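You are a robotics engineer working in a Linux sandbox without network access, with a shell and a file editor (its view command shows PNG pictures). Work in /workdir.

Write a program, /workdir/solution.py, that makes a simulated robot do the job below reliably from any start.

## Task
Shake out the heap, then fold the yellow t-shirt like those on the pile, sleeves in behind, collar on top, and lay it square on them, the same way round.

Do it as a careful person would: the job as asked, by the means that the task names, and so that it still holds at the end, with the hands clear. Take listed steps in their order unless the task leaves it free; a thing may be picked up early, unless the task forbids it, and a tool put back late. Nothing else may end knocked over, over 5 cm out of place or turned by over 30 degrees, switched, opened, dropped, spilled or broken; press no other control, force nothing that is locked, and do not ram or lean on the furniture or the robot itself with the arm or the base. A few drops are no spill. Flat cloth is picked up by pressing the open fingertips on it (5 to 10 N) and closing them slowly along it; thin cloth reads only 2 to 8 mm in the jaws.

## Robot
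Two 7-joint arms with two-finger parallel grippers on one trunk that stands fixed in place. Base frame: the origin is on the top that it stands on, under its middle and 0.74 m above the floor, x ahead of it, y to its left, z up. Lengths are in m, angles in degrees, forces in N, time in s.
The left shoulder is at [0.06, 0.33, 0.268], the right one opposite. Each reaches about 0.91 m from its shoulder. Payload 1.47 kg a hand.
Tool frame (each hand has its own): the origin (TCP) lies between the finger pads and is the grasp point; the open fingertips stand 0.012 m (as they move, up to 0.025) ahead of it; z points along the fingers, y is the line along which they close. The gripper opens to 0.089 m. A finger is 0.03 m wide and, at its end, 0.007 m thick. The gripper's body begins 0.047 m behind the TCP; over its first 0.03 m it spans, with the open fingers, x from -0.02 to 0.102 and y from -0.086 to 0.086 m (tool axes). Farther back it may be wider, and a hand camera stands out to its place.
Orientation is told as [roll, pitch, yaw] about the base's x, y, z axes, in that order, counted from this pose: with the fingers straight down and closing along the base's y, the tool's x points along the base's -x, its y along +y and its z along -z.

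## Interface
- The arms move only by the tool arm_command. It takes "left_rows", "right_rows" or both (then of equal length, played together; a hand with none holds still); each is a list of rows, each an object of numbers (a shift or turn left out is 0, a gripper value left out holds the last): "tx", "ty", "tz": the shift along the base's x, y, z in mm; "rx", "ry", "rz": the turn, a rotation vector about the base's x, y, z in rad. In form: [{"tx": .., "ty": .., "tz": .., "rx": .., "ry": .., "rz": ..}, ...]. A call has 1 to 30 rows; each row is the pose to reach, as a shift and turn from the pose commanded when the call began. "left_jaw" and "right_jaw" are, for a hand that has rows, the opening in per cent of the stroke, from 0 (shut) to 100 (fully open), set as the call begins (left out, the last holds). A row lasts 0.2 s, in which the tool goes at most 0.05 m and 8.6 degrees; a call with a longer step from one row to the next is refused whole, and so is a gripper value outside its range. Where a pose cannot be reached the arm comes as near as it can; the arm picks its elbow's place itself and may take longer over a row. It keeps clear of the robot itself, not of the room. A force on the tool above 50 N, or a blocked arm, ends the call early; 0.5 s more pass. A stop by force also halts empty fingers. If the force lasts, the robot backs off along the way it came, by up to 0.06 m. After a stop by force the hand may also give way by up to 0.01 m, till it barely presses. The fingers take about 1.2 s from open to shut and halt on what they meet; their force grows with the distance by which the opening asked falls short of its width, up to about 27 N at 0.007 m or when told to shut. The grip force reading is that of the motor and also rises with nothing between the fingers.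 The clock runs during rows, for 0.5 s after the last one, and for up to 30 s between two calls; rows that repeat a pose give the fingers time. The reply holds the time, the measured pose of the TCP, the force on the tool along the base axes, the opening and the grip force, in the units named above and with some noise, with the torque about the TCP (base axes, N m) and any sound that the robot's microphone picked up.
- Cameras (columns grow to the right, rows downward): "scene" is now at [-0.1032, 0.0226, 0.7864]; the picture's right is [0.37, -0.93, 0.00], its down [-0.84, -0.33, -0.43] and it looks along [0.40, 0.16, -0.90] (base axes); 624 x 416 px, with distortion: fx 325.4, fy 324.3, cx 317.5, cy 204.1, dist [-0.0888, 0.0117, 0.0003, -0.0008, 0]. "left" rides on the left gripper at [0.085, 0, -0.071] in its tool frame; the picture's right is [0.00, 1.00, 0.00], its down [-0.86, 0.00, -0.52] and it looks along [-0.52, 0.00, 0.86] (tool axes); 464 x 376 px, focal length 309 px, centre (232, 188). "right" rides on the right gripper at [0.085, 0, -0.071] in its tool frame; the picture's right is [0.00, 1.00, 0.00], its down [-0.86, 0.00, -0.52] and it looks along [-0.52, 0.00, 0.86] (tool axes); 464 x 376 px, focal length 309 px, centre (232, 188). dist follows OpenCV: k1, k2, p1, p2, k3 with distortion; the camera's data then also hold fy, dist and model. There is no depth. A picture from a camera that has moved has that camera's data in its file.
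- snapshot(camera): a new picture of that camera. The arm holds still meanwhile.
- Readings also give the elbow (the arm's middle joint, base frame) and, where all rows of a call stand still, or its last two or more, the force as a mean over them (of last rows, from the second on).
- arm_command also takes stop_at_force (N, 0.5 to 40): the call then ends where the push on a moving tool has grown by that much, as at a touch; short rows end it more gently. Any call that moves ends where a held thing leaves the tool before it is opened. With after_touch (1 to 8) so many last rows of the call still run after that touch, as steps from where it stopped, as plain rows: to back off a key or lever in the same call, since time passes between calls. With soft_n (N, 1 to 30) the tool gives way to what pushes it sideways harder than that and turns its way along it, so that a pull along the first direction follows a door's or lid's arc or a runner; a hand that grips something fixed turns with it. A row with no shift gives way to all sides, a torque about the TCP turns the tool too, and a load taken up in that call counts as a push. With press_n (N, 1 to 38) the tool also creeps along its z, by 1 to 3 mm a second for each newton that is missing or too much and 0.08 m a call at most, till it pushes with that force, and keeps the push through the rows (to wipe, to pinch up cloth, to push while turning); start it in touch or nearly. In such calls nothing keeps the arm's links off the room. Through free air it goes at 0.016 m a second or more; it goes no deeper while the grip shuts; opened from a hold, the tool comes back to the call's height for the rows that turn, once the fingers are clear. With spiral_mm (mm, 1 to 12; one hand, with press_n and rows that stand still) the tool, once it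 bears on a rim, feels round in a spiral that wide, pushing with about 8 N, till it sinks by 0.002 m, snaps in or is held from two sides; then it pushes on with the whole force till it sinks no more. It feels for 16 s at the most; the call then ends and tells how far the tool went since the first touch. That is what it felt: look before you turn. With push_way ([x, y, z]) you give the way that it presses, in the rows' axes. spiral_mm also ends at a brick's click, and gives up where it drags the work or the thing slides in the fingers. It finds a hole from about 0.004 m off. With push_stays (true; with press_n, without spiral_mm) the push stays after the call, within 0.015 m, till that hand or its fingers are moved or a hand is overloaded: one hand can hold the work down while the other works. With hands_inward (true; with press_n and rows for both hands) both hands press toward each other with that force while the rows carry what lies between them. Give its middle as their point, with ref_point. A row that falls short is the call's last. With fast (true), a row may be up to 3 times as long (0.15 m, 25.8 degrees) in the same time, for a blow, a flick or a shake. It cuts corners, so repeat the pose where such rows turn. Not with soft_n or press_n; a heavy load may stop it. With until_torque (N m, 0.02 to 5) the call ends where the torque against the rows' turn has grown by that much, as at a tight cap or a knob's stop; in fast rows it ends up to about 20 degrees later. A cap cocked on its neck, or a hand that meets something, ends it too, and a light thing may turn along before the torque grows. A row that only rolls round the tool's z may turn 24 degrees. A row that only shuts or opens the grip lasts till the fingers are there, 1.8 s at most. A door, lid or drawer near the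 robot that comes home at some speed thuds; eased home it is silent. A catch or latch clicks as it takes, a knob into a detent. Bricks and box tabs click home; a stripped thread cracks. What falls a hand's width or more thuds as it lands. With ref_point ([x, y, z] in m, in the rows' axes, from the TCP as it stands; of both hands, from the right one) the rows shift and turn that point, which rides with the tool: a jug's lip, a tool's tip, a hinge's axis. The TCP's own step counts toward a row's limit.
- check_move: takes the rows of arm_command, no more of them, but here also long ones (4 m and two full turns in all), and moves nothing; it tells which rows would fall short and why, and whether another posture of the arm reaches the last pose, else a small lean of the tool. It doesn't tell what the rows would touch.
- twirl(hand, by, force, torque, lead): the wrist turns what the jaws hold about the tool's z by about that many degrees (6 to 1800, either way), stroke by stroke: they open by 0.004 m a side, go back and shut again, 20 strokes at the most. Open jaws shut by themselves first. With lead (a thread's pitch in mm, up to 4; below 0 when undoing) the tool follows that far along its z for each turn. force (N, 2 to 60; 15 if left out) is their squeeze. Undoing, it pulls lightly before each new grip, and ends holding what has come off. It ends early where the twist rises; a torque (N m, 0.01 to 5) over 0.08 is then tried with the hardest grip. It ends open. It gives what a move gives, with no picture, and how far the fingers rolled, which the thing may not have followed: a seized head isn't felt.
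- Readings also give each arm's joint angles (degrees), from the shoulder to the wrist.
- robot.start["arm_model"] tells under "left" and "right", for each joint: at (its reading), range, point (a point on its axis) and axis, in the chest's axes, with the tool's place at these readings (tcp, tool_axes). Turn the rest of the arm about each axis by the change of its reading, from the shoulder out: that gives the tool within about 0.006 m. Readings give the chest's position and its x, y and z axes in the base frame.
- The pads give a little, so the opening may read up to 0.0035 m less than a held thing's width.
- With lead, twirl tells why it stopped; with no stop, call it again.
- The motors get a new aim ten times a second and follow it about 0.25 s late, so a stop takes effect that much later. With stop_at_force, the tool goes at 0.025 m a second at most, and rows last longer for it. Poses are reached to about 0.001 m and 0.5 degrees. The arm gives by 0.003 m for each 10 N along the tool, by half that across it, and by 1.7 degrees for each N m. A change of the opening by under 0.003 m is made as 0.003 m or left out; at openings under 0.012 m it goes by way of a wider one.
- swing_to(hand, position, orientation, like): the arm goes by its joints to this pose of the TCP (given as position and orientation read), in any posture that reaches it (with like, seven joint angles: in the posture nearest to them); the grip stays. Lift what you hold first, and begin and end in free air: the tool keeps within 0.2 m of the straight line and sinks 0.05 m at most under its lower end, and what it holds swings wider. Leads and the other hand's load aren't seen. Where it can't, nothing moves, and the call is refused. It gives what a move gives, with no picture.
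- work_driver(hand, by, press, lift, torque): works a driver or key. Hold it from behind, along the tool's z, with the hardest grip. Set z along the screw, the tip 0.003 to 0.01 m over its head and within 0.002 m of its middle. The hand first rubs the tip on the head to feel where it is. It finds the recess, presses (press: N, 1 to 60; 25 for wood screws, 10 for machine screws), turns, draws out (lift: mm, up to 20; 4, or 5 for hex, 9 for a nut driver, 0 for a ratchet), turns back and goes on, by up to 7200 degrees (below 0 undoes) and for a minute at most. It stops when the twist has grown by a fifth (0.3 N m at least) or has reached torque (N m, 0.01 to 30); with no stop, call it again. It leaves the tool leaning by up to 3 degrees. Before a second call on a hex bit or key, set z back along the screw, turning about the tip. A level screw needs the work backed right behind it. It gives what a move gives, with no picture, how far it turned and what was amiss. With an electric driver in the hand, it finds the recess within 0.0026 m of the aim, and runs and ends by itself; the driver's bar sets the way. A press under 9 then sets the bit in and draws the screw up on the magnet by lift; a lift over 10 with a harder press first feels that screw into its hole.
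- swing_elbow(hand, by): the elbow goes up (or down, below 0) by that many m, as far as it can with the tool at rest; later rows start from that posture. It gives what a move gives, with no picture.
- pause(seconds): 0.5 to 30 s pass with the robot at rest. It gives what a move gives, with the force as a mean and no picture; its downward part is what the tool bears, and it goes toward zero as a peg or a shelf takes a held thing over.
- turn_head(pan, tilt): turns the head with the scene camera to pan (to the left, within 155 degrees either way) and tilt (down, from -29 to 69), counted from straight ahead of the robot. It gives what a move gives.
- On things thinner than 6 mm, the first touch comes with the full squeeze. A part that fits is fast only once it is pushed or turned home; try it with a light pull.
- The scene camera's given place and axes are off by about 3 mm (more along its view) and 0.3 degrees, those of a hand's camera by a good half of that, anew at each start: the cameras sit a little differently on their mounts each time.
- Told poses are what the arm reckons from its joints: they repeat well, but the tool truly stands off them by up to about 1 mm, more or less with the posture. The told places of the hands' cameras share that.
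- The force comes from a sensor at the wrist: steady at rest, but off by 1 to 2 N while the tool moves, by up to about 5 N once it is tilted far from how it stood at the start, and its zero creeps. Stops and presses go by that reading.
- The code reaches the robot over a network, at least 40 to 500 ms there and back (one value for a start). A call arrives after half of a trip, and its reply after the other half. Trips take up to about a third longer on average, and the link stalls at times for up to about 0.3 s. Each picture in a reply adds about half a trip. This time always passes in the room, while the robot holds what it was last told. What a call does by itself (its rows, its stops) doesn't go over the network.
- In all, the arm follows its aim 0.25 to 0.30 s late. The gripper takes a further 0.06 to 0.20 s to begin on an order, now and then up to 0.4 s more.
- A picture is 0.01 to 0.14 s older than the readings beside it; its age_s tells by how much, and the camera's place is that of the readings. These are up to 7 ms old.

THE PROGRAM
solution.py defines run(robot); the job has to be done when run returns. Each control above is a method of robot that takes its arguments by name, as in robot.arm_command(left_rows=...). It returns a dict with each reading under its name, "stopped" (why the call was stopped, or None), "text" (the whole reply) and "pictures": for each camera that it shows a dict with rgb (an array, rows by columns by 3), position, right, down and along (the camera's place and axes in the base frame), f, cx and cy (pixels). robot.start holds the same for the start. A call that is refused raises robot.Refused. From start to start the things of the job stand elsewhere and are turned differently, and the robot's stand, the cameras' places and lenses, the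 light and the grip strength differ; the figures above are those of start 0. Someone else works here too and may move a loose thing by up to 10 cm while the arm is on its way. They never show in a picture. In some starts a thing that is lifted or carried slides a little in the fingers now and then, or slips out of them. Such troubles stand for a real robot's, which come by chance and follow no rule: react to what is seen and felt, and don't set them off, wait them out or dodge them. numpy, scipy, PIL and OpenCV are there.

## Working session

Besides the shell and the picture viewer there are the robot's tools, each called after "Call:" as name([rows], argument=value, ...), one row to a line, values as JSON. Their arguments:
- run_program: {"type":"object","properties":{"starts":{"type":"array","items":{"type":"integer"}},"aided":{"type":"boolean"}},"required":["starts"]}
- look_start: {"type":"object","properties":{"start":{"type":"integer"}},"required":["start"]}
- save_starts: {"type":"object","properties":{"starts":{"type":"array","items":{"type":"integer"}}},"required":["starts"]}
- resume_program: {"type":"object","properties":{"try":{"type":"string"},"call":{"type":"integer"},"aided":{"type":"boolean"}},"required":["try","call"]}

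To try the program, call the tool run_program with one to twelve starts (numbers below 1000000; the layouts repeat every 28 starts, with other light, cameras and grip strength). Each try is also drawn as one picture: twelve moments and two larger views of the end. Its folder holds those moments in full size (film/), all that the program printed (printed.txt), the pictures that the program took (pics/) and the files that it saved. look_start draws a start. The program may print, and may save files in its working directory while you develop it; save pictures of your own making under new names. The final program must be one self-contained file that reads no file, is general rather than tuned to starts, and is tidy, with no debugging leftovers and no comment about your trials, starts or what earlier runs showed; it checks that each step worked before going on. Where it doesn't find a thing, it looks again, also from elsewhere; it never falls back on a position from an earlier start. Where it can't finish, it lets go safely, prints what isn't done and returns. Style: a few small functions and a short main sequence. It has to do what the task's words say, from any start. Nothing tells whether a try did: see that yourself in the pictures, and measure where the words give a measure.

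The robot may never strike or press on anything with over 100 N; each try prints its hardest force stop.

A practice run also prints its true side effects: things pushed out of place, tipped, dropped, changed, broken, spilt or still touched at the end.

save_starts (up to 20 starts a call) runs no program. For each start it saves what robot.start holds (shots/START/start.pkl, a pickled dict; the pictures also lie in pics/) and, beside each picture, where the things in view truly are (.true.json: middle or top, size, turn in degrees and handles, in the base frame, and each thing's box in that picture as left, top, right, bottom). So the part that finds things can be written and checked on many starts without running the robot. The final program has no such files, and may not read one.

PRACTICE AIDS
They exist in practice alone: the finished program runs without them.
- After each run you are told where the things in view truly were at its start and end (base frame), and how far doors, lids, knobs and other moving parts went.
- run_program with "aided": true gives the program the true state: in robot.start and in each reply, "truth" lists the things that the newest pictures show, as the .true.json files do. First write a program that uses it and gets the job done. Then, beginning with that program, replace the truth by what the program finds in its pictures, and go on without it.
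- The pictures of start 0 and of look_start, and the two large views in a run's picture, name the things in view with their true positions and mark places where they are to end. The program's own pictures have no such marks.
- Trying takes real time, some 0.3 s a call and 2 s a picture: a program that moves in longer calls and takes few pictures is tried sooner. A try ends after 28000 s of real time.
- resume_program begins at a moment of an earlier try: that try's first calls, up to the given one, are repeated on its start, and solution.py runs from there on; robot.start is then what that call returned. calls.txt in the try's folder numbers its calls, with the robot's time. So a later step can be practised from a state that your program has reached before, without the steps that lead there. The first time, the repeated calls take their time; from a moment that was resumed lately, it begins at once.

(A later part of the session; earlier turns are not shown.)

```bash
cd /workdir; cat src/d_steps.py src/e_main.py src/harness.py src/devrun.py; cat tmp/build.sh
```

```text
# ---------------------------------------------------------------- holding and laying

def plan_lay(site, span, hang, options, care=1, angle_cost=lambda angle: 0):
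    """Where to lay cloth that hangs from the hands: the pose at which they end, facing away from the robot,
    and the sense in which they get there. Each option is a sense and the spots that are to be pinched next."""
    plans = []
    for sense, next_spots in options:
        terms = [(care * site.cloth_cost, lattice(-sense * np.linspace(0, hang, 7), np.linspace(-0.17, 0.17, 9)))]
        for hand, spot in zip(HANDS, next_spots):
            across = SIDE[hand] * span / 2
            terms += [(site.pinch_cost[hand], spot), (0.1 * care * site.cloth_cost, (0, across * 1.2)),
                      (2 * site.hand_cost[hand], lattice(-sense * np.linspace(-0.03, hang, 6), [across]))]
        pose, cost = cheapest_pose(terms, (0.4, 0.0), 0.36, 0.01, np.arange(-70, 71, 5),
                                   lambda angle: 0.15 * (angle / 60) ** 4 + angle_cost(angle))
        plans.append((cost, pose, sense))
    return min(plans, key=lambda plan: plan[0])[1:]


def hover_over(arms, pinches, line, ends):
    """Bring the hands above their pinches, turned so that the wrists can follow the pair to this line
    and over these ends, and so that the cameras are out of the way."""
    left, right = (pinches[hand][:2] for hand in HANDS)
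    turning = line - 90 - wrap(azimuth(left - right) - 90)

    def strain(hand, turn):
        start = wrist_turn(hand, pinches[hand], turn)
        bearings = [azimuth(end + SIDE[hand] * unit(line) * length(left - right) / 2 - SHOULDER[hand][:2])
                    for end in ends]
        most = max(abs(start), *(abs(start + turning + wrap(turn - start - bearing)) for bearing in bearings))
        camera = pinches[hand][:2] + 0.1 * unit(turn)
        crowded = min(length(camera - (left + right) / 2) + 0.05, length(camera)) < 0.1
        return most + 60 * crowded + 1000 * (most > 168)

    choices = product(*(pinches[hand][2] + np.array([90, -90]) for hand in HANDS))
    for turns in sorted(choices, key=lambda turns: sum(map(strain, HANDS, turns))):
        if sum(map(strain, HANDS, turns)) < 1000 and all(
                arms.swing(hand, [*pinches[hand][:2], HOVER, turn, 0, 0])
                and arms.can_reach(hand, [*pinches[hand][:2], 0.005, turn, 0, 0]) for hand, turn in zip(HANDS, turns)):
            return
        arms.park()
    raise Setback("the hands cannot get to the cloth")


def pinch(arms, site, shirt, spots, opening, least=0.001):
    """Press the open fingertips on the cloth and close them along it, again if they catch too little."""
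    for tries_left in (2, 1, 0):
        heights = {hand: at(site.floor, spot) + 0.008 for hand, spot in spots.items()}
        arms.move({hand: [*spot, heights[hand]] for hand, spot in spots.items()}, jaw=opening)
        arms.stay(spots, 7 if max(heights.values()) < 0.025 else 24, press_n=8)
        arms.stay(spots, 4, jaw=0, press_n=8)
        spots = {hand: spot + 0.008 * unit(azimuth(centre_of(shirt.mask) - spot)) for hand, spot in spots.items()
                 if not arms.holds(hand) or (tries_left and arms.reading[hand + "_finger_gap"] < least)}
        if not spots:
            return
        arms.stay(spots, 1, jaw=opening)
        arms.shift(spots, [0, 0, 0.04])
    raise Setback("the fingers did not catch the cloth")


def take(arms, site, shirt, pinches, line, ends, opening, least=0.001):
    hover_over(arms, pinches, line, ends)
    site.check_unmoved()
    pinch(arms, site, shirt, {hand: pinches[hand][:2] for hand in HANDS}, opening, least)


def check_held(arms):
    if not all(map(arms.holds, HANDS)):
        raise Setback("the cloth slipped out of the fingers")


def pull_taut(arms, most, force):
    """Draw the hands apart until the cloth between them pulls, then ease off."""
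    check_held(arms)
    middle, line, span = arms.pair()
    if most > span:
        arms.carry([[*middle, line, most]], step=0.01, stop_at_force=force)
        middle, line, span = arms.pair()
        arms.carry([[*middle, line, span - 0.008]])


def shake(arms):
    swing = np.array([*unit(arms.pair()[1] - 90) * 0.03, 0, 0, 0, 0])
    strokes = (1, 1, -1, -1, 1, 1, -1, -1, 0, 0, 0)
    arms.play({hand: [arms.way[hand] + stroke * swing for stroke in strokes] for hand in HANDS}, fast=True)
    check_held(arms)


def let_go(arms, way):
    """Open a little and stroke on, which lays the pinched ridges flat, then rise."""
    arms.stay(HANDS, 1, jaw=25)
    arms.shift(HANDS, [*way * 0.035, 0], step=0.015)
    arms.shift(HANDS, [0, 0, 0.04], step=0.02)
    arms.move({hand: [*arms.way[hand][:2], HOVER] for hand in HANDS}, jaw=100)


def lay(arms, site, pose, sense, hang):
    """Let the lower edge touch down and draw the hands down and away from it, toward the pose.
    Each hand keeps clear of what lies under its half of the cloth."""
    middle, _, span = arms.pair()
    along = -sense * np.linspace(hang, 0, int(hang / 0.005))
    swept = place(pose, lattice(along, np.linspace(span / 2, -span / 2, 16))).reshape(len(along), 2, 8, 2)
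    ground, floor = (at(chart, swept).max(axis=2) for chart in (site.drape, site.floor))
    hanging = hang - np.r_[0, np.cumsum(np.hypot(np.diff(along), np.diff(ground.mean(axis=1))))]
    path = []
    for index in np.flatnonzero(hanging > -0.004)[::-6][::-1]:
        left, right = np.maximum(ground[index] + hanging[index] + min(hanging[index], 0.02), floor[index])
        path.append([*place(pose, (along[index], 0)), (left + right) / 2, pose[2] + 90,
                     span - 0.2 * abs(left - right), left - right])
    arms.carry([[*path[0][:2], max(middle[2], path[0][2]), pose[2] + 90], *path], step=0.045)
    check_held(arms)
    let_go(arms, sense * unit(pose[2]))


def put_down(arms, site):
    """Let go of whatever is held: cloth that hangs is first lowered onto a free part of the table."""
    arms.sync(HANDS)
    carrier = next((hand for hand in HANDS if arms.holds(hand) and arms.way[hand][2] > 0.04), None)
    for hand in HANDS:
        if hand != carrier:
            arms.stay([hand], 1, jaw=60)
            arms.move({hand: [*arms.way[hand][:2], max(arms.way[hand][2] + 0.03, HOVER)]}, jaw=100)
            arms.park([hand])
    if carrier:
        around = lattice([-0.11, 0, 0.11], [-0.11, 0, 0.11])
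        terms = [(sum(site.pinch_cost.values()), around)]
        spot = cheapest_pose(terms, STAGE, 0.2, 0.02, [0])[0][:2]
        turn = azimuth(spot - SHOULDER[carrier][:2])
        turn = arms.way[carrier][3] + wrap(turn - arms.way[carrier][3])
        arms.move({carrier: [[*arms.way[carrier][:2], HIGH], [*spot, HIGH], [*spot, 0.07]]})
        arms.stay([carrier], 1, jaw=100)
        arms.shift([carrier], [0, 0, 0.12])


# ---------------------------------------------------------------- shaking out

def tips_of(mask):
    """The corners of the mask's outline and how pointed each is: 0 on a straight edge, 1 at a right angle."""
    border = GRID[tuple(contour_of(mask)[:, 0, ::-1].T)]
    walked = np.cumsum(length(border - np.roll(border, 1, axis=0)))
    sharpness = (0.52 - at(blur(mask, 0.016), border)) / 0.24
    tips = []
    for index in np.argsort(-sharpness):
        apart = np.abs(walked[tips] - walked[index])
        if sharpness[index] > 0.45 and (np.minimum(apart, walked[-1] - apart) > 0.058).all():
            tips.append(index)
    return list(zip(border[tips], sharpness[tips]))


def grain_of(shirt):
    """The way in which most of the cloth's folds run."""
    slope_x, slope_y = np.gradient(blur(np.log(shirt.view.sum(axis=-1) + 10), 0.002))
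    slopes = (slope_x + 1j * slope_y)[depth_inside(shirt.mask) > 0.012]
    return 90 + np.angle(np.sum(slopes ** 2 / (np.abs(slopes) + 1e-9)), deg=True) / 2


def by_hands(site, first, second):
    """The two spots shared out between the hands, and what that costs."""
    options = []
    for left, right in ((first, second), (second, first)):
        crossed = lack(-abs(wrap(azimuth(left[:2] - right[:2]) - 95)), -60, 40)
        cost = at(site.pinch_cost["left"], left[:2]) + at(site.pinch_cost["right"], right[:2]) + crossed
        options.append(({"left": left, "right": right}, float(cost)))
    return min(options, key=lambda option: option[1])


def choose_corners(site, shirt, held):
    """A spot at a corner for each hand, and whether these are the hem's: else the likeliest pair of true
    corners, well away from where the shirt was last held."""
    hem, match = fit_outline(shirt.mask, HEM_OUTLINE, 0.28, site.table)
    hem_ends = place(hem, [(0, -WIDTH / 2), (0, WIDTH / 2)])
    grain, options = grain_of(shirt), []
    for (first, sharp), (second, also_sharp) in combinations(tips_of(shirt.mask), 2):
        tips, span = np.array([first, second]), length(first - second)
        spots, cost = by_hands(site, *(centre_of(shirt.mask & (length(GRID - tip) < 0.028)) for tip in tips))
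        is_hem = match > 0.62 and length(tips[:, None] - hem_ends).min(axis=0).max() < 0.045
        askew = np.sin(np.radians(azimuth(first - second) - grain)) ** 8
        if held is None:
            merit = 14 * span + 3.5 * (min(sharp, 0.67) + min(also_sharp, 0.67)) - 1.5 * askew
        else:
            freshness = length(tips[:, None] - held).min(axis=1).mean()
            merit = 3 * is_hem + 4 * freshness - 8 * abs(span - WIDTH) + 0.3 * (sharp + also_sharp) - lack(-cost, -2, 1.5)
        if length(spots["left"] - spots["right"]) > 0.174:
            options.append((merit, spots, is_hem))
    if not options:
        raise Setback("the shirt shows no two corners")
    return max(options, key=lambda option: option[0])[1:]


def closing_way(site, spot, line):
    """The pinch at this spot: the fingers close along the line unless one would land on the pile."""
    terms = [(lack(site.from_pile, 0.04, 0.02), lattice([-0.025, 0.025], [-0.012, 0.012]))]
    return cheapest_pose(terms, spot, 0, 1, line + np.arange(-90, 90, 15),
                         lambda angle: 0.3 * np.sin(np.radians(angle - line)) ** 2)[0]


def shake_out(arms, site, shirt, held, sense):
    """Lift the shirt by two corners, shake it and lay it down; gives where the hands let go."""
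    spots, is_hem = choose_corners(site, shirt, held)
    line = azimuth(spots["left"] - spots["right"])
    take(arms, site, shirt, {hand: closing_way(site, spots[hand], line) for hand in HANDS}, 90, [STAGE], 35)
    middle, line, _ = arms.pair()
    toward = centre_of(shirt.mask) - middle[:2]
    arms.carry([[*middle[:2] + 0.6 * toward, 0.1 + length(toward), line], [*STAGE, HIGH, np.clip(line, 70, 110)]])
    pull_taut(arms, 0.6, 2.0)
    shake(arms)
    span = arms.pair()[2]
    if is_hem and span < 0.35:
        hang, senses = 0.4, [sense]
        next_at, across = 0.165 - 0.02 * sense * np.sign(toward @ unit(line - 90)), 0.125
    else:
        hang, senses = 0.26 if span > 0.35 else 0.4, [1, -1]
        next_at, across = hang - 0.02, 0.15
    options = [(sense, [(-sense * next_at, across), (-sense * next_at, -across)]) for sense in senses]
    pose, sense = plan_lay(site, span, hang, options)
    lay(arms, site, pose, sense, hang)
    return np.array([arms.way[hand][:2] for hand in HANDS])


# ---------------------------------------------------------------- folding

def find_flat(site, shirt):
    """The pose of the place for the fold across, pointing to the collar, if the shirt lies spread out face up."""
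    if area_of(shirt.mask) < 0.62 * AREA:
        return None
    fits = [(*fit_outline(shirt.mask, [line * (scale, 1) for line in FLAT_OUTLINE], 0.064, site.table), scale)
            for scale in (0.85, 0.92, 0.99)]
    pose, match, scale = max(fits, key=lambda fit: fit[1])
    seam, clearness = find_seam(shirt.view, shirt.mask, pose, 0.22 * scale - 0.065)
    if match < 0.45 or clearness < 0.65:
        return None
    return np.array([*place(pose, (seam[0] - SEAM_TO_FOLD, 0)), pose[2]])


def reach_over_pile(site, first, across):
    """How far the arms reach to lay a crease there, the first hand holding the collar's end."""
    return max(length(place(site.pile, (0.085 if hand == first else -0.1, across)) - SHOULDER[hand][:2])
               for hand in HANDS)


def collar_hand(site):
    """The hand that can best hold the collar's end while the shirt is laid across the pile."""
    def cost(hand):
        reach = max(reach_over_pile(site, hand, across) for across in (-CREASE, CREASE))
        return (wrap(site.pile[2] - 180 + 90 * SIDE[hand]) / 100) ** 4 + lack(-reach, -0.7, 0.14)
    return min(HANDS, key=cost)


def crease_sides(site):
    """The long sides of the pile on which the hands may end: the nearer one, and the other if it is in easy reach."""
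    reach = {side: reach_over_pile(site, collar_hand(site), side * CREASE) for side in (-1, 1)}
    return [side for side in reach if reach[side] < 0.7 or reach[side] <= reach[-side]]


def crease_spots(side, first, fold=0):
    """Where each hand holds a side crease of the shirt folded in half."""
    return np.array([(fold + (0.185 if hand == first else 0.012), side * CREASE) for hand in HANDS])


def middle_pinches(site, shirt, flat):
    """A pinch on the fold across near each side edge."""
    pinches = []
    for side, edge in zip((-1, 1), extent(shirt.mask, flat, 1, -0.03, 0.015)):
        spots = place(flat, [(0, side * across) for across in np.linspace(0.1, min(side * edge - 0.019, 0.143), 20)])
        pinches.append(np.array([*spots[max((at(site.from_edge, spots) > 0.028).sum() - 1, 0)], flat[2]]))
    return by_hands(site, *pinches)


def fold_in_half(arms, site, shirt, flat):
    """Lift the shirt by its middle and lay it down with the collar's half on top."""
    pinches, _ = middle_pinches(site, shirt, flat)
    left, right = (pinches[hand][:2] for hand in HANDS)
    sense = -np.sign(unit(azimuth(left - right) - 90) @ unit(flat[2]))
    hang, first = 0.215, collar_hand(site)
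    held_at = (0.03, local(flat, (left + right) / 2)[1])
    options = [(sense, -sense * (crease_spots(side, first) - held_at)) for side in crease_sides(site)]
    pose, _ = plan_lay(site, length(left - right), hang, options, 3,
                       lambda angle: (wrap(angle + 90 * sense + 90 * SIDE[first] - 90) / 85) ** 6)
    take(arms, site, shirt, pinches, pose[2] + 90, [pose[:2], place(pose, (-sense * hang, 0))], 50)
    middle, line, _ = arms.pair()
    arms.carry([[*middle[:2], hang + 0.1, line]], step=0.03)
    pull_taut(arms, WIDTH, 1.5)
    lay(arms, site, pose, sense, hang)


def find_half(site, shirt):
    """The pose of the fold below the collar, pointing to it, if the shirt lies in half with the collar on top."""
    if not 0.38 < area_of(shirt.mask) / AREA < 0.64:
        return None
    pose, match = fit_outline(shirt.mask, HALF_OUTLINE, 0.16, site.table)
    seam, clearness = find_seam(shirt.view, shirt.mask, pose, SEAM_TO_FOLD)
    half = np.array([*place(pose, (0, seam[1] / 2)), pose[2]])
    fold, top = extent(shirt.mask, half, 0, 0, CREASE)
    return half if match > 0.5 and clearness > 0.65 and abs(top - fold - PILE_LENGTH) < 0.028 else None


def fold_onto_pile(arms, site, shirt, half):
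    """Lift the half by one side crease, turn the other side under on the pile and lay the rest over it."""
    site.measure_pile()
    first = collar_hand(site)
    side = min(crease_sides(site), key=lambda side: reach_over_pile(site, first, side * CREASE) + sum(
        at(site.pinch_cost[hand], spot) for hand, spot in zip(HANDS, place(half, crease_spots(side, first)))))
    spots = crease_spots(side, first, extent(shirt.mask, half, 0, side * CREASE, 0.02)[0])
    pinches = {hand: np.array([*place(half, spot), half[2] + 90]) for hand, spot in zip(HANDS, spots)}
    line = 90 + wrap(site.pile[2] + 90 * SIDE[first] - 180)
    offset = spots[:, 0].mean() - extent(shirt.mask, half, 0, 0, CREASE)[1] / 2 + 0.013

    def over(across, height):
        return [*place(site.pile, (offset, side * across)), PILE_TOP + height, line]

    path = [over(0.055, 0.35), over(-0.105, 0.186), over(0.05, 0.028), over(0.07, 0.018)]
    take(arms, site, shirt, pinches, line, [np.array(point[:2]) for point in path], 50, least=0.0045)
    middle, start_line, _ = arms.pair()
    inward = -side * unit(half[2] + 90)
    arms.carry([[*middle[:2] + inward * 0.06, 0.2, start_line], [*middle[:2] + inward * 0.08, 0.41, start_line]],
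               step=0.03)
    arms.carry(path[:1])
    check_held(arms)
    arms.carry(path[1:], step=0.02)
    let_go(arms, side * unit(site.pile[2] + 90))


def lies_on_pile(site, shirt):
    return area_of(shirt.mask) < 0.42 * AREA and (site.from_pile[shirt.mask] < 0.04).mean() > 0.75


def is_neat(site, shirt):
    """Whether the shirt's edges follow those of the pile and its collar shows in the middle."""
    view = from_above(shirt.picture, PILE_TOP + 0.028)
    mask = filled(contour_of(is_yellow(view, site)))
    ends = [extent(mask, site.pile, 0, across, 0.02) / (PILE_LENGTH / 2) for across in (-0.045, 0.045)]
    sides = [extent(mask, site.pile, 1, along, 0.02) / (PILE_WIDTH / 2) for along in (-0.07, 0, 0.06)]
    error = max(np.abs(np.subtract(ends, (-1, 1))).max() * PILE_LENGTH, np.abs(np.subtract(sides, (-1, 1))).max() * PILE_WIDTH) / 2
    seam, clearness = find_seam(view, mask, site.pile, PILE_LENGTH / 2 - 0.07)
    return error < 0.027 and site.from_pile[mask].max() < 0.035 and clearness > 0.55 and abs(seam[1]) < 0.025


def take_off_pile(arms, site, shirt):
    raise Setback("not neat")


# ---------------------------------------------------------------- the job

def run(robot):
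    arms = Arms(robot)
    site = Site(arms)
    held, setbacks = None, 0
    for _ in range(HOLDS):
        try:
            shirt = site.look()
            if lies_on_pile(site, shirt):
                print("neat" if is_neat(site, shirt) else "not neat")
                return
            half, flat = find_half(site, shirt), find_flat(site, shirt)
            if half is not None and setbacks < 2:
                fold_onto_pile(arms, site, shirt, half)
            elif flat is not None and setbacks < 2 and middle_pinches(site, shirt, flat)[1] < 5:
                fold_in_half(arms, site, shirt, flat)
            else:
                held = shake_out(arms, site, shirt, held, 1)
            setbacks = 0
        except Setback as problem:
            print(problem)
            setbacks += 1
            put_down(arms, site)
    print("Not done")

# ================================================================ practice harness
import os, time, pickle, traceback
LOG = open("log.txt", "w"); T0 = time.time(); START = int(os.getcwd().split("start")[-1]) if "start" in os.getcwd() else 0
class Spy:
    def __init__(s, r): s.r = r; s.start = r.start; s.Refused = r.Refused; s.t = 0; s.truth = r.start.get("truth"); s.n = 0; s.all = {}
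    def __getattr__(s, name):
        def call(**k):
            s.n += 1
            try: rep = getattr(s.r, name)(**k)
            except s.r.Refused as e:
                log("REFUSED", name, rnd(k) if name == "swing_to" else "", e); raise
            s.t = rep.get("time_s", s.t)
            if name == "snapshot" and rep.get("truth"):
                for t in rep["truth"]: s.all[t["name"]] = t
                s.truth = list(s.all.values())
            extra = [l for l in rep["text"].splitlines() if not l.startswith(("time_s", "left_", "right_", "chest", "head", "left joints", "right joints", "truth", "every row", "taken")) and "changed by as much" not in l]
            if extra and name != "snapshot": log("  TEXT", name, str(extra)[:400])
            return rep
        return call
SPY = None
def log(*a): print("[%d %.0f r%.0f]" % (SPY.n, SPY.t, time.time() - T0), *a, file=LOG, flush=True)
def rnd(v):
    if isinstance(v, dict): return {k: rnd(x) for k, x in v.items()}
    if isinstance(v, (list, tuple)): return [rnd(x) for x in v]
    if isinstance(v, (np.ndarray, float, np.floating)): return np.round(np.asarray(v, float), 3).tolist() if np.size(v) < 30 else "..."
    return v
def state(arms, tag):
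    L = arms.reading
    log(tag, *["%s %s gap=%.4f F=%s q=%s |" % (h[0], np.round(arms.way[h], 3).tolist(), L[h + "_finger_gap"], L[h + "_wrist_force"], np.round(L[h + "_joint angles"]).astype(int).tolist()) for h in HANDS])
def truth(name="yellow t-shirt"):
    for t in SPY.truth or []:
        if t["name"] == name: return t
def traced(name, before=False, after=False):
    f = globals()[name]
    def g(*a, **k):
        if before: state(a[0], "before " + name)
        r = f(*a, **k)
        if after: state(a[0], "after " + name)
        if not before and not after: log(name, "->", rnd(r))
        return r
    globals()[name] = g
for n in ("plan_lay", "find_flat", "find_half", "fit_outline", "find_seam", "middle_pinches", "choose_corners", "is_neat"): traced(n)
for n in ("pinch", "pull_taut"): traced(n, after=True)
for n in ("let_go", "put_down"): traced(n, before=True)
_stay = Arms.stay
def stay(arms, hands, rows, **k):
    _stay(arms, hands, rows, **k)
    if k.get("jaw") == 0: log("closed", {h: (arms.reading[h + "_finger_gap"], round(arms.way[h][2], 3)) for h in hands})
Arms.stay = stay
_init = Setback.__init__
def init(self, *a): _init(self, *a); log("SETBACK", a, [f.name + ":%d" % f.lineno for f in traceback.extract_stack()[-7:-1]])
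Setback.__init__ = init
LOOKS = []
_look = Site.look
def look(site, *a, **k):
    shirt = _look(site, *a, **k); t = truth()
    log("LOOK", len(LOOKS), "area %.2f" % (area_of(shirt.mask) / AREA), "pile", rnd(site.pile), {k: t[k] for k in ("top_z", "lies_open")} if t else "",
        [(u["name"].split()[-2][:4], u["centre"][:2], round(u["yaw"] + 90)) for u in SPY.truth or [] if u["name"] != "yellow t-shirt" and "yaw" in u])
    LOOKS.append(dict(shirt=np.packbits(shirt.mask), picture=dict(shirt.picture), truth=SPY.truth, pile=site.pile, table=np.packbits(site.table), call=SPY.n, pinches=None))
    pickle.dump(LOOKS, open("looks.pkl", "wb"))
    return shirt
Site.look = look
_take = take
def take(arms, site, shirt, pinches, *a, **k):
    log("TAKE", rnd(pinches), rnd(a[0])); LOOKS[-1]["pinches"] = pinches; LOOKS[-1]["pile2"] = site.pile; pickle.dump(LOOKS, open("looks.pkl", "wb"))
    return _take(arms, site, shirt, pinches, *a, **k)

HOLDS = 7
_run = run
def run(robot):
    global SPY
    SPY = Spy(robot)
    try: _run(SPY)
    except Exception as e:
        log(traceback.format_exc()); print("aborted", repr(e))
#!/bin/bash
# usage: build.sh exp|dev|final
cd /workdir
case $1 in
 exp) cat src/{a_base,b_arms,c_see,d_steps,harness,exp}.py > solution.py;;
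 dev) cat src/{a_base,b_arms,c_see,d_steps,e_main,harness,devrun}.py > solution.py;;
 final) cat src/{a_base,b_arms,c_see,d_steps,e_main}.py > solution.py;;
esac
cat src/{a_base,b_arms,c_see,d_steps}.py > tmp/m.py; [ -f src/e_main.py ] && cat src/e_main.py >> tmp/m.py
python3 -m py_compile solution.py && wc -l solution.py
```

```bash
cd /workdir; bash tmp/build.sh dev; cat tmp/fake.py | head -80; cat tmp/t_plan.py; ls runs | tail -20; cat tmp/layouts.json | head -c 1500
```

```text
924 solution.py
import pickle, json, sys, runpy, numpy as np, os
from scipy.spatial.transform import Rotation as Rot
class Fake:
    class Refused(Exception): pass
    def __init__(s,i):
        s.start=pickle.load(open(f'/workdir/shots/{i}/start.pkl','rb')); s.start['truth']=json.load(open(f'/workdir/shots/{i}/pics/000_scene.true.json'))['things']; s.cur=dict(s.start); s.cur['text']=''; s.cur['stopped']=None
    def arm_command(s,**k):
        c=dict(s.cur)
        for h in('left','right'):
            rows=k.get(h+'_rows')
            if not rows: continue
            assert len(rows)<=30
            A=np.array([[r.get(n,0) for n in('tx','ty','tz','rx','ry','rz')] for r in [{}]+rows]); f=3 if k.get('fast') else 1
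            assert np.linalg.norm(np.diff(A[:,:3],axis=0),axis=1).max()<=50*f
            R=Rot.from_rotvec(A[:,3:]); assert np.degrees((R[1:]*R[:-1].inv()).magnitude()).max()<=8.6*f, np.degrees((R[1:]*R[:-1].inv()).magnitude())
            c[h+'_position']=list(np.array(c[h+'_position'])+A[-1,:3]/1000)
            c[h+'_orientation']=list((R[-1]*Rot.from_euler('xyz',c[h+'_orientation'],degrees=True)).as_euler('xyz',degrees=True)); n=len(rows); q=list(c[h+'_joint angles']); sg=1 if h=='left' else -1; p=c[h+'_position']; ph=np.degrees(np.arctan2(p[1]-0.33*sg,p[0]-0.06)); q[6]=sg*((c[h+'_orientation'][2]+180-ph+180)%360-180); c[h+'_joint angles']=q
            if k.get(h+'_jaw') is not None: c[h+'_finger_gap']=max(0.003,k[h+'_jaw']*0.00089)
        c['time_s']+=0.2*n+0.7; s.cur=c; return c
    def swing_to(s,hand,position,orientation,like):
        c=dict(s.cur); c[hand+'_position']=position; c[hand+'_orientation']=orientation; c[hand+'_joint angles']=like; s.cur=c; return c
    def snapshot(s,camera): return dict(pictures={c:s.start['pictures']['scene'] for c in ('scene','left','right')},truth=s.start['truth'],text='')
    def check_move(s,**k): return dict(text='every row is in reach')
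    def pause(s,**k): return s.cur
    def turn_head(s,**k): return s.cur
os.chdir('/tmp'); runpy.run_path('/workdir/solution.py')['run'](Fake(int(sys.argv[1])))
import sys,json,time; sys.path.insert(0,'/workdir/tmp')
from m import *
import m, draw_lay as D
def site_of(k):
    l=D.L[str(k)]; s=Site.__new__(Site); T=D.table(l)
    s.table=cv2.fillPoly(np.zeros(GRID.shape[:2],np.uint8),[np.rint((T-GRID[0,0])/CELL).astype(np.int32)[:,::-1]],1)>0
    s.pile=np.array([*l['pile'][:2],l['pile'][2]+90]); s.draw_charts(); return s
if __name__=='__main__':
  for which in (0,1,2):
    ims=[]
    for k in range(28):
        s=site_of(k); im=D.base(k); first=collar_hand(s)
        nc=lambda a:0; care=1
        if which==0: span,hang,opts=0.41,0.26,[(e,[(-e*0.24,0.15),(-e*0.24,-0.15)]) for e in (1,-1)]
        if which==1: span,hang,opts=0.27,0.40,[(1,[(-0.165,0.125),(-0.165,-0.125)])]
        if which==2: span,hang,care,opts,nc=0.27,0.215,3,[(1,-(crease_spots(e,first)-(0.03,0))) for e in crease_sides(s)],lambda angle:(wrap(angle+90+90*SIDE[first]-90)/85)**6
        pose,sense=plan_lay(s,span,hang,opts,care,nc)
        nxt=min([o[1] for o in opts if o[0]==sense],key=lambda o:sum(at(s.pinch_cost[h],place(pose,q)) for h,q in zip(HANDS,o))); nx=lambda e:dict(zip(HANDS,nxt))
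        cv2.polylines(im,[D.px(place(pose,[(0,.16),(0,-.16),(-sense*hang,-.16),(-sense*hang,.16)]))],True,(0,220,250),2)
        for h in HANDS:
            col=(255,0,0) if h=='left' else (255,0,255)
            cv2.line(im,*[tuple(p) for p in D.px(place(pose,[(0,SIDE[h]*span/2),(-sense*hang,SIDE[h]*span/2)])).tolist()],col,1)
            cv2.circle(im,tuple(D.px(place(pose,nx(sense)[h]))[0].tolist()),4,col,-1)
        cv2.putText(im,'%d %d %s %.2f'%(pose[2],sense,first[0],sum(at(s.pinch_cost[h],place(pose,nx(sense)[h])) for h in HANDS)),(150,20),0,0.5,(0,0,0),1)
        ims.append(im[:240,40:310])
    cv2.imwrite('/workdir/tmp/p%d.png'%which,np.vstack([np.hstack(ims[i:i+7]) for i in range(0,28,7)]))
  cv2.imwrite('/workdir/tmp/a.png',np.vstack([cv2.imread('/workdir/tmp/p%d.png'%w) for w in (1,2)]))
017_start130
017_start131
017_start132
017_start133
017_start134
017_start135
018_start136
018_start137
018_start138
018_start139
018_start140
018_start157
018_start166
019_start0
019_start1
019_start17
019_start18
019_start20
019_start3
020_start20
{"0": {"table": [0.12929833086813697, 0.16368049174481694, 0.785639957972787], "board": [0.449, 0.185, 48.0], "pile": [0.451, 0.178, 49.0], "heap": [0.213, 0.093]}, "1": {"table": [0.13442222316471922, 0.09210838215858728, 0.7856799053470166], "board": [0.493, 0.107, 42.0], "pile": [0.495, 0.1, 44.0], "heap": [0.229, 0.05]}, "2": {"table": [0.1658373138743472, 0.19982966006979985, 0.7867346016782877], "board": [0.507, 0.257, 27.0], "pile": [0.507, 0.25, 29.0], "heap": [0.276, 0.153]}, "3": {"table": [0.27780576320387274, 0.010592571064347142, 1.5658655528182355], "board": [0.451, 0.331, 108.0], "pile": [0.459, 0.33, 109.0], "heap": [0.437, -0.016]}, "4": {"table": [0.13476638823315154, 0.09949508855246902, 0.788189603781401], "board":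 [0.482, 0.184, 24.0], "pile": [0.481, 0.177, 25.0], "heap": [0.184, 0.061]}, "5": {"table": [0.3235379817704535, 0.05627635147981693, 1.5719245043412777], "board": [0.475, 0.331, 115.0], "pile": [0.482, 0.331, 117.0], "heap": [0.505, 0.079]}, "6": {"table": [0.16647885656735514, 0.13215677374565682, 0.7881573664070243], "board": [0.568, 0.206, 35.0], "pile": [0.569, 0.199, 36.0], "heap": [0.331, 0.049]}, "7": {"table": [0.23453128004246185, 0.05561965604025364, 0.7824545832505447], "board": [0.528, 0.118, 54.0], "pile": [0.532, 0.112, 55.0], "heap": [0.327, 0.007]}, "8": {"table": [0.31679168330531154, -0.14736962726448663, 2.350942533647229], "board": [0.241, 0.14, 135.0], "pile": [0.248, 0.143, 137.0], "heap": [0.412, -0.04]}, "9": {"table": [
```

View /workdir/start0/pics/000_scene.png

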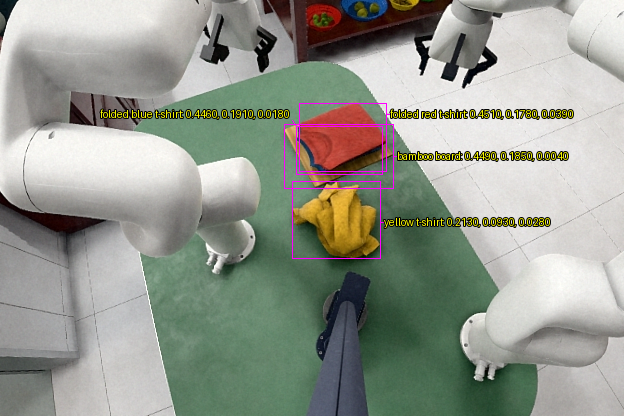

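```bash
cd /workdir; for k in 0 3 17; do timeout 250 python3 tmp/fake.py $k; grep -c . /tmp/log.txt; grep -E "Trace|Error|SETBACK" /tmp/log.txt | head -5; done; cat tmp/looks.py tmp/packets.py
```

```text
Not done
104
Not done
104
Not done
104
"""looks.py RUNDIR... : ortho views of every look, with mask, truth and pinches -> tmp/a.png"""
import sys,pickle; sys.path.insert(0,'/workdir/tmp')
from m import *
def unpack(b): return np.unpackbits(b)[:GRID.shape[0]*GRID.shape[1]].reshape(GRID.shape[:2])>0
def from_above_pts(picture,heights,points):
    rays = np.dstack([points, np.broadcast_to(heights, points.shape[:2])]) - picture["position"]
    ahead = np.maximum(rays @ picture["along"], 1e-3)
    x, y = rays @ picture["right"] / ahead, rays @ picture["down"] / ahead
    k1, k2, p1, p2, k3 = picture.get("dist", np.zeros(5)); r = np.minimum(x * x + y * y, 3); radial = 1 + k1 * r + k2 * r ** 2 + k3 * r ** 3
    column = picture["cx"] + picture["f"] * (x * radial + 2 * p1 * x * y + p2 * (r + 2 * x * x))
    row = picture["cy"] + picture.get("fy", picture["f"]) * (y * radial + p1 * (r + 2 * y * y) + 2 * p2 * x * y)
    return cv2.remap(picture["rgb"].astype(np.float32), column.astype(np.float32), row.astype(np.float32), cv2.INTER_LINEAR)
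def tile(L,name,half=0.3,px=0.0019,centre=None,contour=True):
    sh=unpack(L['shirt']); c=centre_of(sh) if centre is None else centre
    n=int(2*half/px); a=(np.arange(n)-n/2)*px
    pts=np.stack(np.meshgrid(c[0]-a,c[1]-a,indexing='ij'),-1)
    on=(np.abs(local(L['pile'],pts))-(PILE_LENGTH/2,PILE_WIDTH/2)).clip(0); h=PILE_TOP*np.clip(1-length(on)/0.04,0,1)+0.005
    im=np.ascontiguousarray(from_above_pts(L['picture'],h,pts).clip(0,255).astype(np.uint8)[...,::-1])
    P=lambda p:tuple(np.rint(((c-np.asarray(p)[:2])/px+n/2)[::-1]).astype(int).tolist())
    if contour:
        m=at(sh,pts).astype(np.uint8); cv2.drawContours(im,cv2.findContours(m,cv2.RETR_EXTERNAL,cv2.CHAIN_APPROX_NONE)[0],-1,(255,255,255),1)
    txt=name
    for t in L['truth'] or []:
        if t['name']=='yellow t-shirt':
            for i,p in enumerate(t['own_corners']): cv2.circle(im,P(p),3,[(255,0,0),(255,160,0),(0,0,255),(160,0,255)][i],-1)
            cv2.circle(im,P(t['neck']),3,(0,0,0),-1); txt+=' o%.2f'%t['lies_open']
    txt+=' a%.2f'%(area_of(sh)/AREA)
    for h,p in (L['pinches'] or {}).items(): cv2.line(im,P(p[:2]-unit(p[2])*0.022),P(p[:2]+unit(p[2])*0.022),(255,255,0) if h=='left' else (255,0,255),2)
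    cv2.putText(im,txt,(3,12),0,0.42,(255,255,255),1)
    return im
if __name__=='__main__':
    rows=[]
    for d in sys.argv[1:]:
        try: Ls=pickle.load(open(d+'/looks.pkl','rb'))
        except Exception: continue
        rows.append([tile(L,d.split('/')[-1][-11:]+':%d'%i) for i,L in enumerate(Ls)])
    w=min(max(map(len,rows)),6); out=[]
    for r in rows:
        for i in range(0,len(r),w):
            part=r[i:i+w]; out.append(np.hstack(part+[r[0]*0]*(w-len(part))))
    cv2.imwrite('/workdir/tmp/a.png',np.vstack(out))
"""packets.py PATTERN: last look of each run in the true pile frame"""
import sys; sys.path.insert(0,'/workdir/tmp')
from t_see import *
ims=[]
for d in sorted(glob.glob('/workdir/runs/'+sys.argv[1])):
    try: Ls=pickle.load(open(d+'/looks.pkl','rb'))
    except Exception: continue
    for i,L in enumerate(Ls):
        s=site_from(L); sh=reshirt(L,s)
        if not lies_on_pile(s,sh): continue
        red=[t for t in (L['truth'] or []) if t['name'].startswith('folded red')]
        pose=np.array([*red[0]['centre'][:2],red[0]['yaw']+90]) if red else s.pile
        px=0.0008; N=390; a=(np.arange(N)-N/2)*px
        pts=place(pose,np.stack(np.meshgrid(-a,-a,indexing='ij'),-1))
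        v=from_above_pts(L['picture'],0.07,pts); v=v*200/np.percentile(v[150:240,150:240,0],60)
        im=np.ascontiguousarray(v.clip(0,255).astype(np.uint8)[...,::-1])
        P=lambda q:np.rint((N/2-np.asarray(q)/px)[...,::-1]).astype(np.int32)
        for g,col in ((0,(255,255,255)),(0.025,(255,0,0))): cv2.polylines(im,[P(np.array([(1,1),(1,-1),(-1,-1),(-1,1)])*(PILE_LENGTH/2+g,PILE_WIDTH/2+g))],True,col,1)
        txt=d.split('/')[-1].replace('start','')+':%d'%i
        if L['truth']:
            t=ty(L); txt+=' top%.3f '%t['top_z']+str(np.round(local(pose,t['centre'][:2]),3))
            for k,p in enumerate(t['own_corners']): cv2.circle(im,tuple(P(local(pose,p[:2])).tolist()),3,[(255,0,0),(255,160,0),(0,0,255),(160,0,255)][k],-1)
            cv2.circle(im,tuple(P(local(pose,t['neck'][:2])).tolist()),3,(0,0,0),-1)
        cv2.putText(im,txt,(3,13),0,0.48,(255,255,255),1); cv2.putText(im,'neat' if is_neat(s,sh) else 'NOT neat',(3,N-6),0,0.5,(255,255,255),1); ims.append(im)
W=min(5,len(ims)); ims+=[ims[0]*0]*(-len(ims)%W)
cv2.imwrite('/workdir/tmp/a.png',np.vstack([np.hstack(ims[i:i+W]) for i in range(0,len(ims),W)]))
```

Call:
run_program(starts=[0,1,17,19,26,22,13,25], aided=true)

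```text
start 0: the program ran to its end; ended at 139 s after 56 calls; force stops 0; side effects: none; picture: runs/021_start0/film.png
truly, at the start (base frame, m): yellow t-shirt middle [0.213, 0.093, 0.028], its own corners (two of the hem, then the upper outer ends) [[0.227, 0.029, 0.002], [0.291, 0.095, 0.002], [0.3, 0.135, 0.001], [0.162, 0.015, 0.001]], the middle of its top edge [0.184, 0.19, 0.002], 20% lying open; folded red t-shirt middle [0.451, 0.178, 0.039], turned 49.0 degrees; folded blue t-shirt middle [0.446, 0.191, 0.018], turned 46.0 degrees; bamboo board middle [0.449, 0.185, 0.004], turned 48.0 degrees
truly, at the end (base frame, m): yellow t-shirt middle [0.301, 0.004, 0.011], its own corners (two of the hem, then the upper outer ends) [[0.501, 0.034, 0.055], [0.243, 0.179, 0.024], [0.095, 0.025, 0.008], [0.393, -0.166, -0.074]], the middle of its top edge [0.2, -0.137, 0.004], 70% lying open; folded red t-shirt middle [0.451, 0.178, 0.039], turned 49.0 degrees; folded blue t-shirt middle [0.446, 0.191, 0.018], turned 46.0 degrees; bamboo board middle [0.449, 0.185, 0.004], turned 48.0 degrees
a move of the arms fell short
aborted Setback('a move of the arms fell short')

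start 1: the program ran to its end; ended at 247 s after 113 calls; force stops 0; side effects: none; picture: runs/021_start1/film.png
truly, at the start (base frame, m): yellow t-shirt middle [0.229, 0.05, 0.028], its own corners (two of the hem, then the upper outer ends) [[0.268, -0.002, 0.002], [0.298, 0.085, 0.002], [0.29, 0.125, 0.001], [0.214, -0.042, 0.001]], the middle of its top edge [0.162, 0.127, 0.002], 21% lying open; folded red t-shirt middle [0.495, 0.1, 0.039], turned 44.0 degrees; folded blue t-shirt middle [0.495, 0.114, 0.018], turned 41.0 degrees; bamboo board middle [0.493, 0.107, 0.004], turned 42.0 degrees
truly, at the end (base frame, m): yellow t-shirt middle [0.252, -0.051, 0.033], its own corners (two of the hem, then the upper outer ends) [[0.321, -0.023, 0.002], [0.301, -0.015, 0.002], [0.265, 0.022, 0.001], [0.267, -0.107, 0.001]], the middle of its top edge [0.263, -0.032, 0.014], 16% lying open
a move of the arms fell short
the shirt shows no two corners
the shirt shows no two corners
the shirt shows no two corners
the shirt shows no two corners
Not done

start 17: the program ran to its end; ended at 234 s after 108 calls; force stops 0; side effects: none; picture: runs/021_start17/film.png
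truly, at the start (base frame, m): yellow t-shirt middle [0.394, 0.033, 0.028], its own corners (two of the hem, then the upper outer ends) [[0.417, -0.028, 0.002], [0.47, 0.047, 0.002], [0.473, 0.088, 0.001], [0.355, -0.052, 0.001]], the middle of its top edge [0.35, 0.125, 0.002], 20% lying open; folded red t-shirt middle [0.616, 0.203, 0.039], turned 76.0 degrees; folded blue t-shirt middle [0.611, 0.215, 0.018], turned 74.0 degrees; bamboo board middle [0.611, 0.208, 0.004], turned 75.0 degrees
truly, at the end (base frame, m): yellow t-shirt middle [0.634, 0.194, 0.063], its own corners (two of the hem, then the upper outer ends) [[0.544, 0.202, 0.059], [0.599, 0.233, 0.059], [0.629, 0.191, 0.051], [0.598, 0.254, 0.061]], the middle of its top edge [0.515, 0.229, 0.051], 31% lying open
neat

start 19: the program ran to its end; ended at 361 s after 158 calls; force stops 0; side effects: none; picture: runs/021_start19/film.png
truly, at the start (base frame, m): yellow t-shirt middle [0.131, 0.019, 0.028], its own corners (two of the hem, then the upper outer ends) [[0.184, -0.021, 0.002], [0.189, 0.071, 0.002], [0.17, 0.107, 0.001], [0.143, -0.074, 0.001]], the middle of its top edge [0.046, 0.074, 0.002], 21% lying open; folded red t-shirt middle [0.361, 0.139, 0.039], turned 37.0 degrees; folded blue t-shirt middle [0.365, 0.156, 0.018], turned 35.0 degrees; bamboo board middle [0.359, 0.146, 0.004], turned 36.0 degrees
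truly, at the end (base frame, m): yellow t-shirt middle [0.478, 0.105, 0.006], its own corners (two of the hem, then the upper outer ends) [[0.54, -0.04, -0.15], [0.686, 0.165, -0.089], [0.487, 0.331, 0.002], [0.348, -0.039, 0.001]], the middle of its top edge [0.326, 0.187, 0.051], 65% lying open; folded red t-shirt middle [0.361, 0.139, 0.039], turned 37.0 degrees; folded blue t-shirt middle [0.366, 0.156, 0.018], turned 35.0 degrees; bamboo board middle [0.36, 0.146, 0.004], turned 36.0 degrees
the hands cannot get to the cloth
a move of the arms fell short
Not done

start 26: the program ran to its end; ended at 242 s after 105 calls; force stops 0; side effects: none; picture: runs/021_start26/film.png
truly, at the start (base frame, m): yellow t-shirt middle [0.214, -0.011, 0.028], its own corners (two of the hem, then the upper outer ends) [[0.243, -0.069, 0.002], [0.288, 0.011, 0.002], [0.288, 0.051, 0.003], [0.183, -0.099, 0.001]], the middle of its top edge [0.161, 0.077, 0.002], 21% lying open; folded red t-shirt middle [0.355, 0.147, 0.039], turned 51.0 degrees; folded blue t-shirt middle [0.347, 0.159, 0.018], turned 49.0 degrees; bamboo board middle [0.352, 0.154, 0.004], turned 50.0 degrees
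truly, at the end (base frame, m): yellow t-shirt middle [0.367, 0.138, 0.064], its own corners (two of the hem, then the upper outer ends) [[0.315, 0.162, 0.062], [0.369, 0.216, 0.059], [0.316, 0.134, 0.059], [0.359, 0.16, 0.051]], the middle of its top edge [0.271, 0.214, 0.051], 30% lying open
neat

start 22: the program ran to its end; ended at 118 s after 47 calls; force stops 0; side effects: child tee is still touched; picture: runs/021_start22/film.png
truly, at the start (base frame, m): yellow t-shirt middle [0.255, -0.014, 0.028], its own corners (two of the hem, then the upper outer ends) [[0.292, -0.068, 0.002], [0.325, 0.017, 0.002], [0.319, 0.058, 0.001], [0.237, -0.106, 0.001]], the middle of its top edge [0.19, 0.065, 0.002], 21% lying open; folded red t-shirt middle [0.464, 0.116, 0.039], turned 23.0 degrees; folded blue t-shirt middle [0.465, 0.125, 0.018], turned 20.0 degrees; bamboo board middle [0.464, 0.124, 0.004], turned 22.0 degrees
truly, at the end (base frame, m): yellow t-shirt middle [0.344, -0.007, 0.304], its own corners (two of the hem, then the upper outer ends) [[0.269, -0.133, 0.501], [0.368, 0.136, 0.501], [0.349, 0.153, 0.178], [0.3, -0.183, 0.175]], the middle of its top edge [0.359, -0.007, 0.109], 16% lying open
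aborted Refused('row 20 steps farther than a row can; nothing moved')

start 13: the program ran to its end; ended at 208 s after 103 calls; force stops 0; side effects: none; picture: runs/021_start13/film.png
truly, at the start (base frame, m): yellow t-shirt middle [0.161, 0.086, 0.028], its own corners (two of the hem, then the upper outer ends) [[0.182, 0.024, 0.002], [0.238, 0.097, 0.002], [0.243, 0.138, 0.001], [0.118, 0.004, 0.001]], the middle of its top edge [0.122, 0.181, 0.002], 21% lying open; folded red t-shirt middle [0.477, 0.183, 0.039], turned 46.0 degrees; folded blue t-shirt middle [0.475, 0.196, 0.018], turned 44.0 degrees; bamboo board middle [0.475, 0.19, 0.004], turned 45.0 degrees
truly, at the end (base frame, m): yellow t-shirt middle [0.482, 0.185, 0.062], its own corners (two of the hem, then the upper outer ends) [[0.416, 0.224, 0.058], [0.448, 0.252, 0.057], [0.435, 0.189, 0.051], [0.48, 0.217, 0.068]], the middle of its top edge [0.388, 0.263, 0.044], 31% lying open
neat

start 25: the program ran to its end; ended at 237 s after 104 calls; force stops 0; side effects: none; picture: runs/021_start25/film.png
truly, at the start (base frame, m): yellow t-shirt middle [0.187, 0.019, 0.028], its own corners (two of the hem, then the upper outer ends) [[0.23, -0.03, 0.002], [0.254, 0.058, 0.002], [0.243, 0.098, 0.001], [0.179, -0.074, 0.001]], the middle of its top edge [0.115, 0.092, 0.002], 20% lying open; folded red t-shirt middle [0.441, 0.168, 0.039], turned 71.0 degrees; folded blue t-shirt middle [0.436, 0.181, 0.018], turned 68.0 degrees; bamboo board middle [0.436, 0.174, 0.004], turned 70.0 degrees
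truly, at the end (base frame, m): yellow t-shirt middle [0.447, 0.163, 0.063], its own corners (two of the hem, then the upper outer ends) [[0.342, 0.152, 0.052], [0.388, 0.191, 0.051], [0.412, 0.144, 0.051], [0.442, 0.199, 0.062]], the middle of its top edge [0.333, 0.199, 0.051], 30% lying open
neat
```

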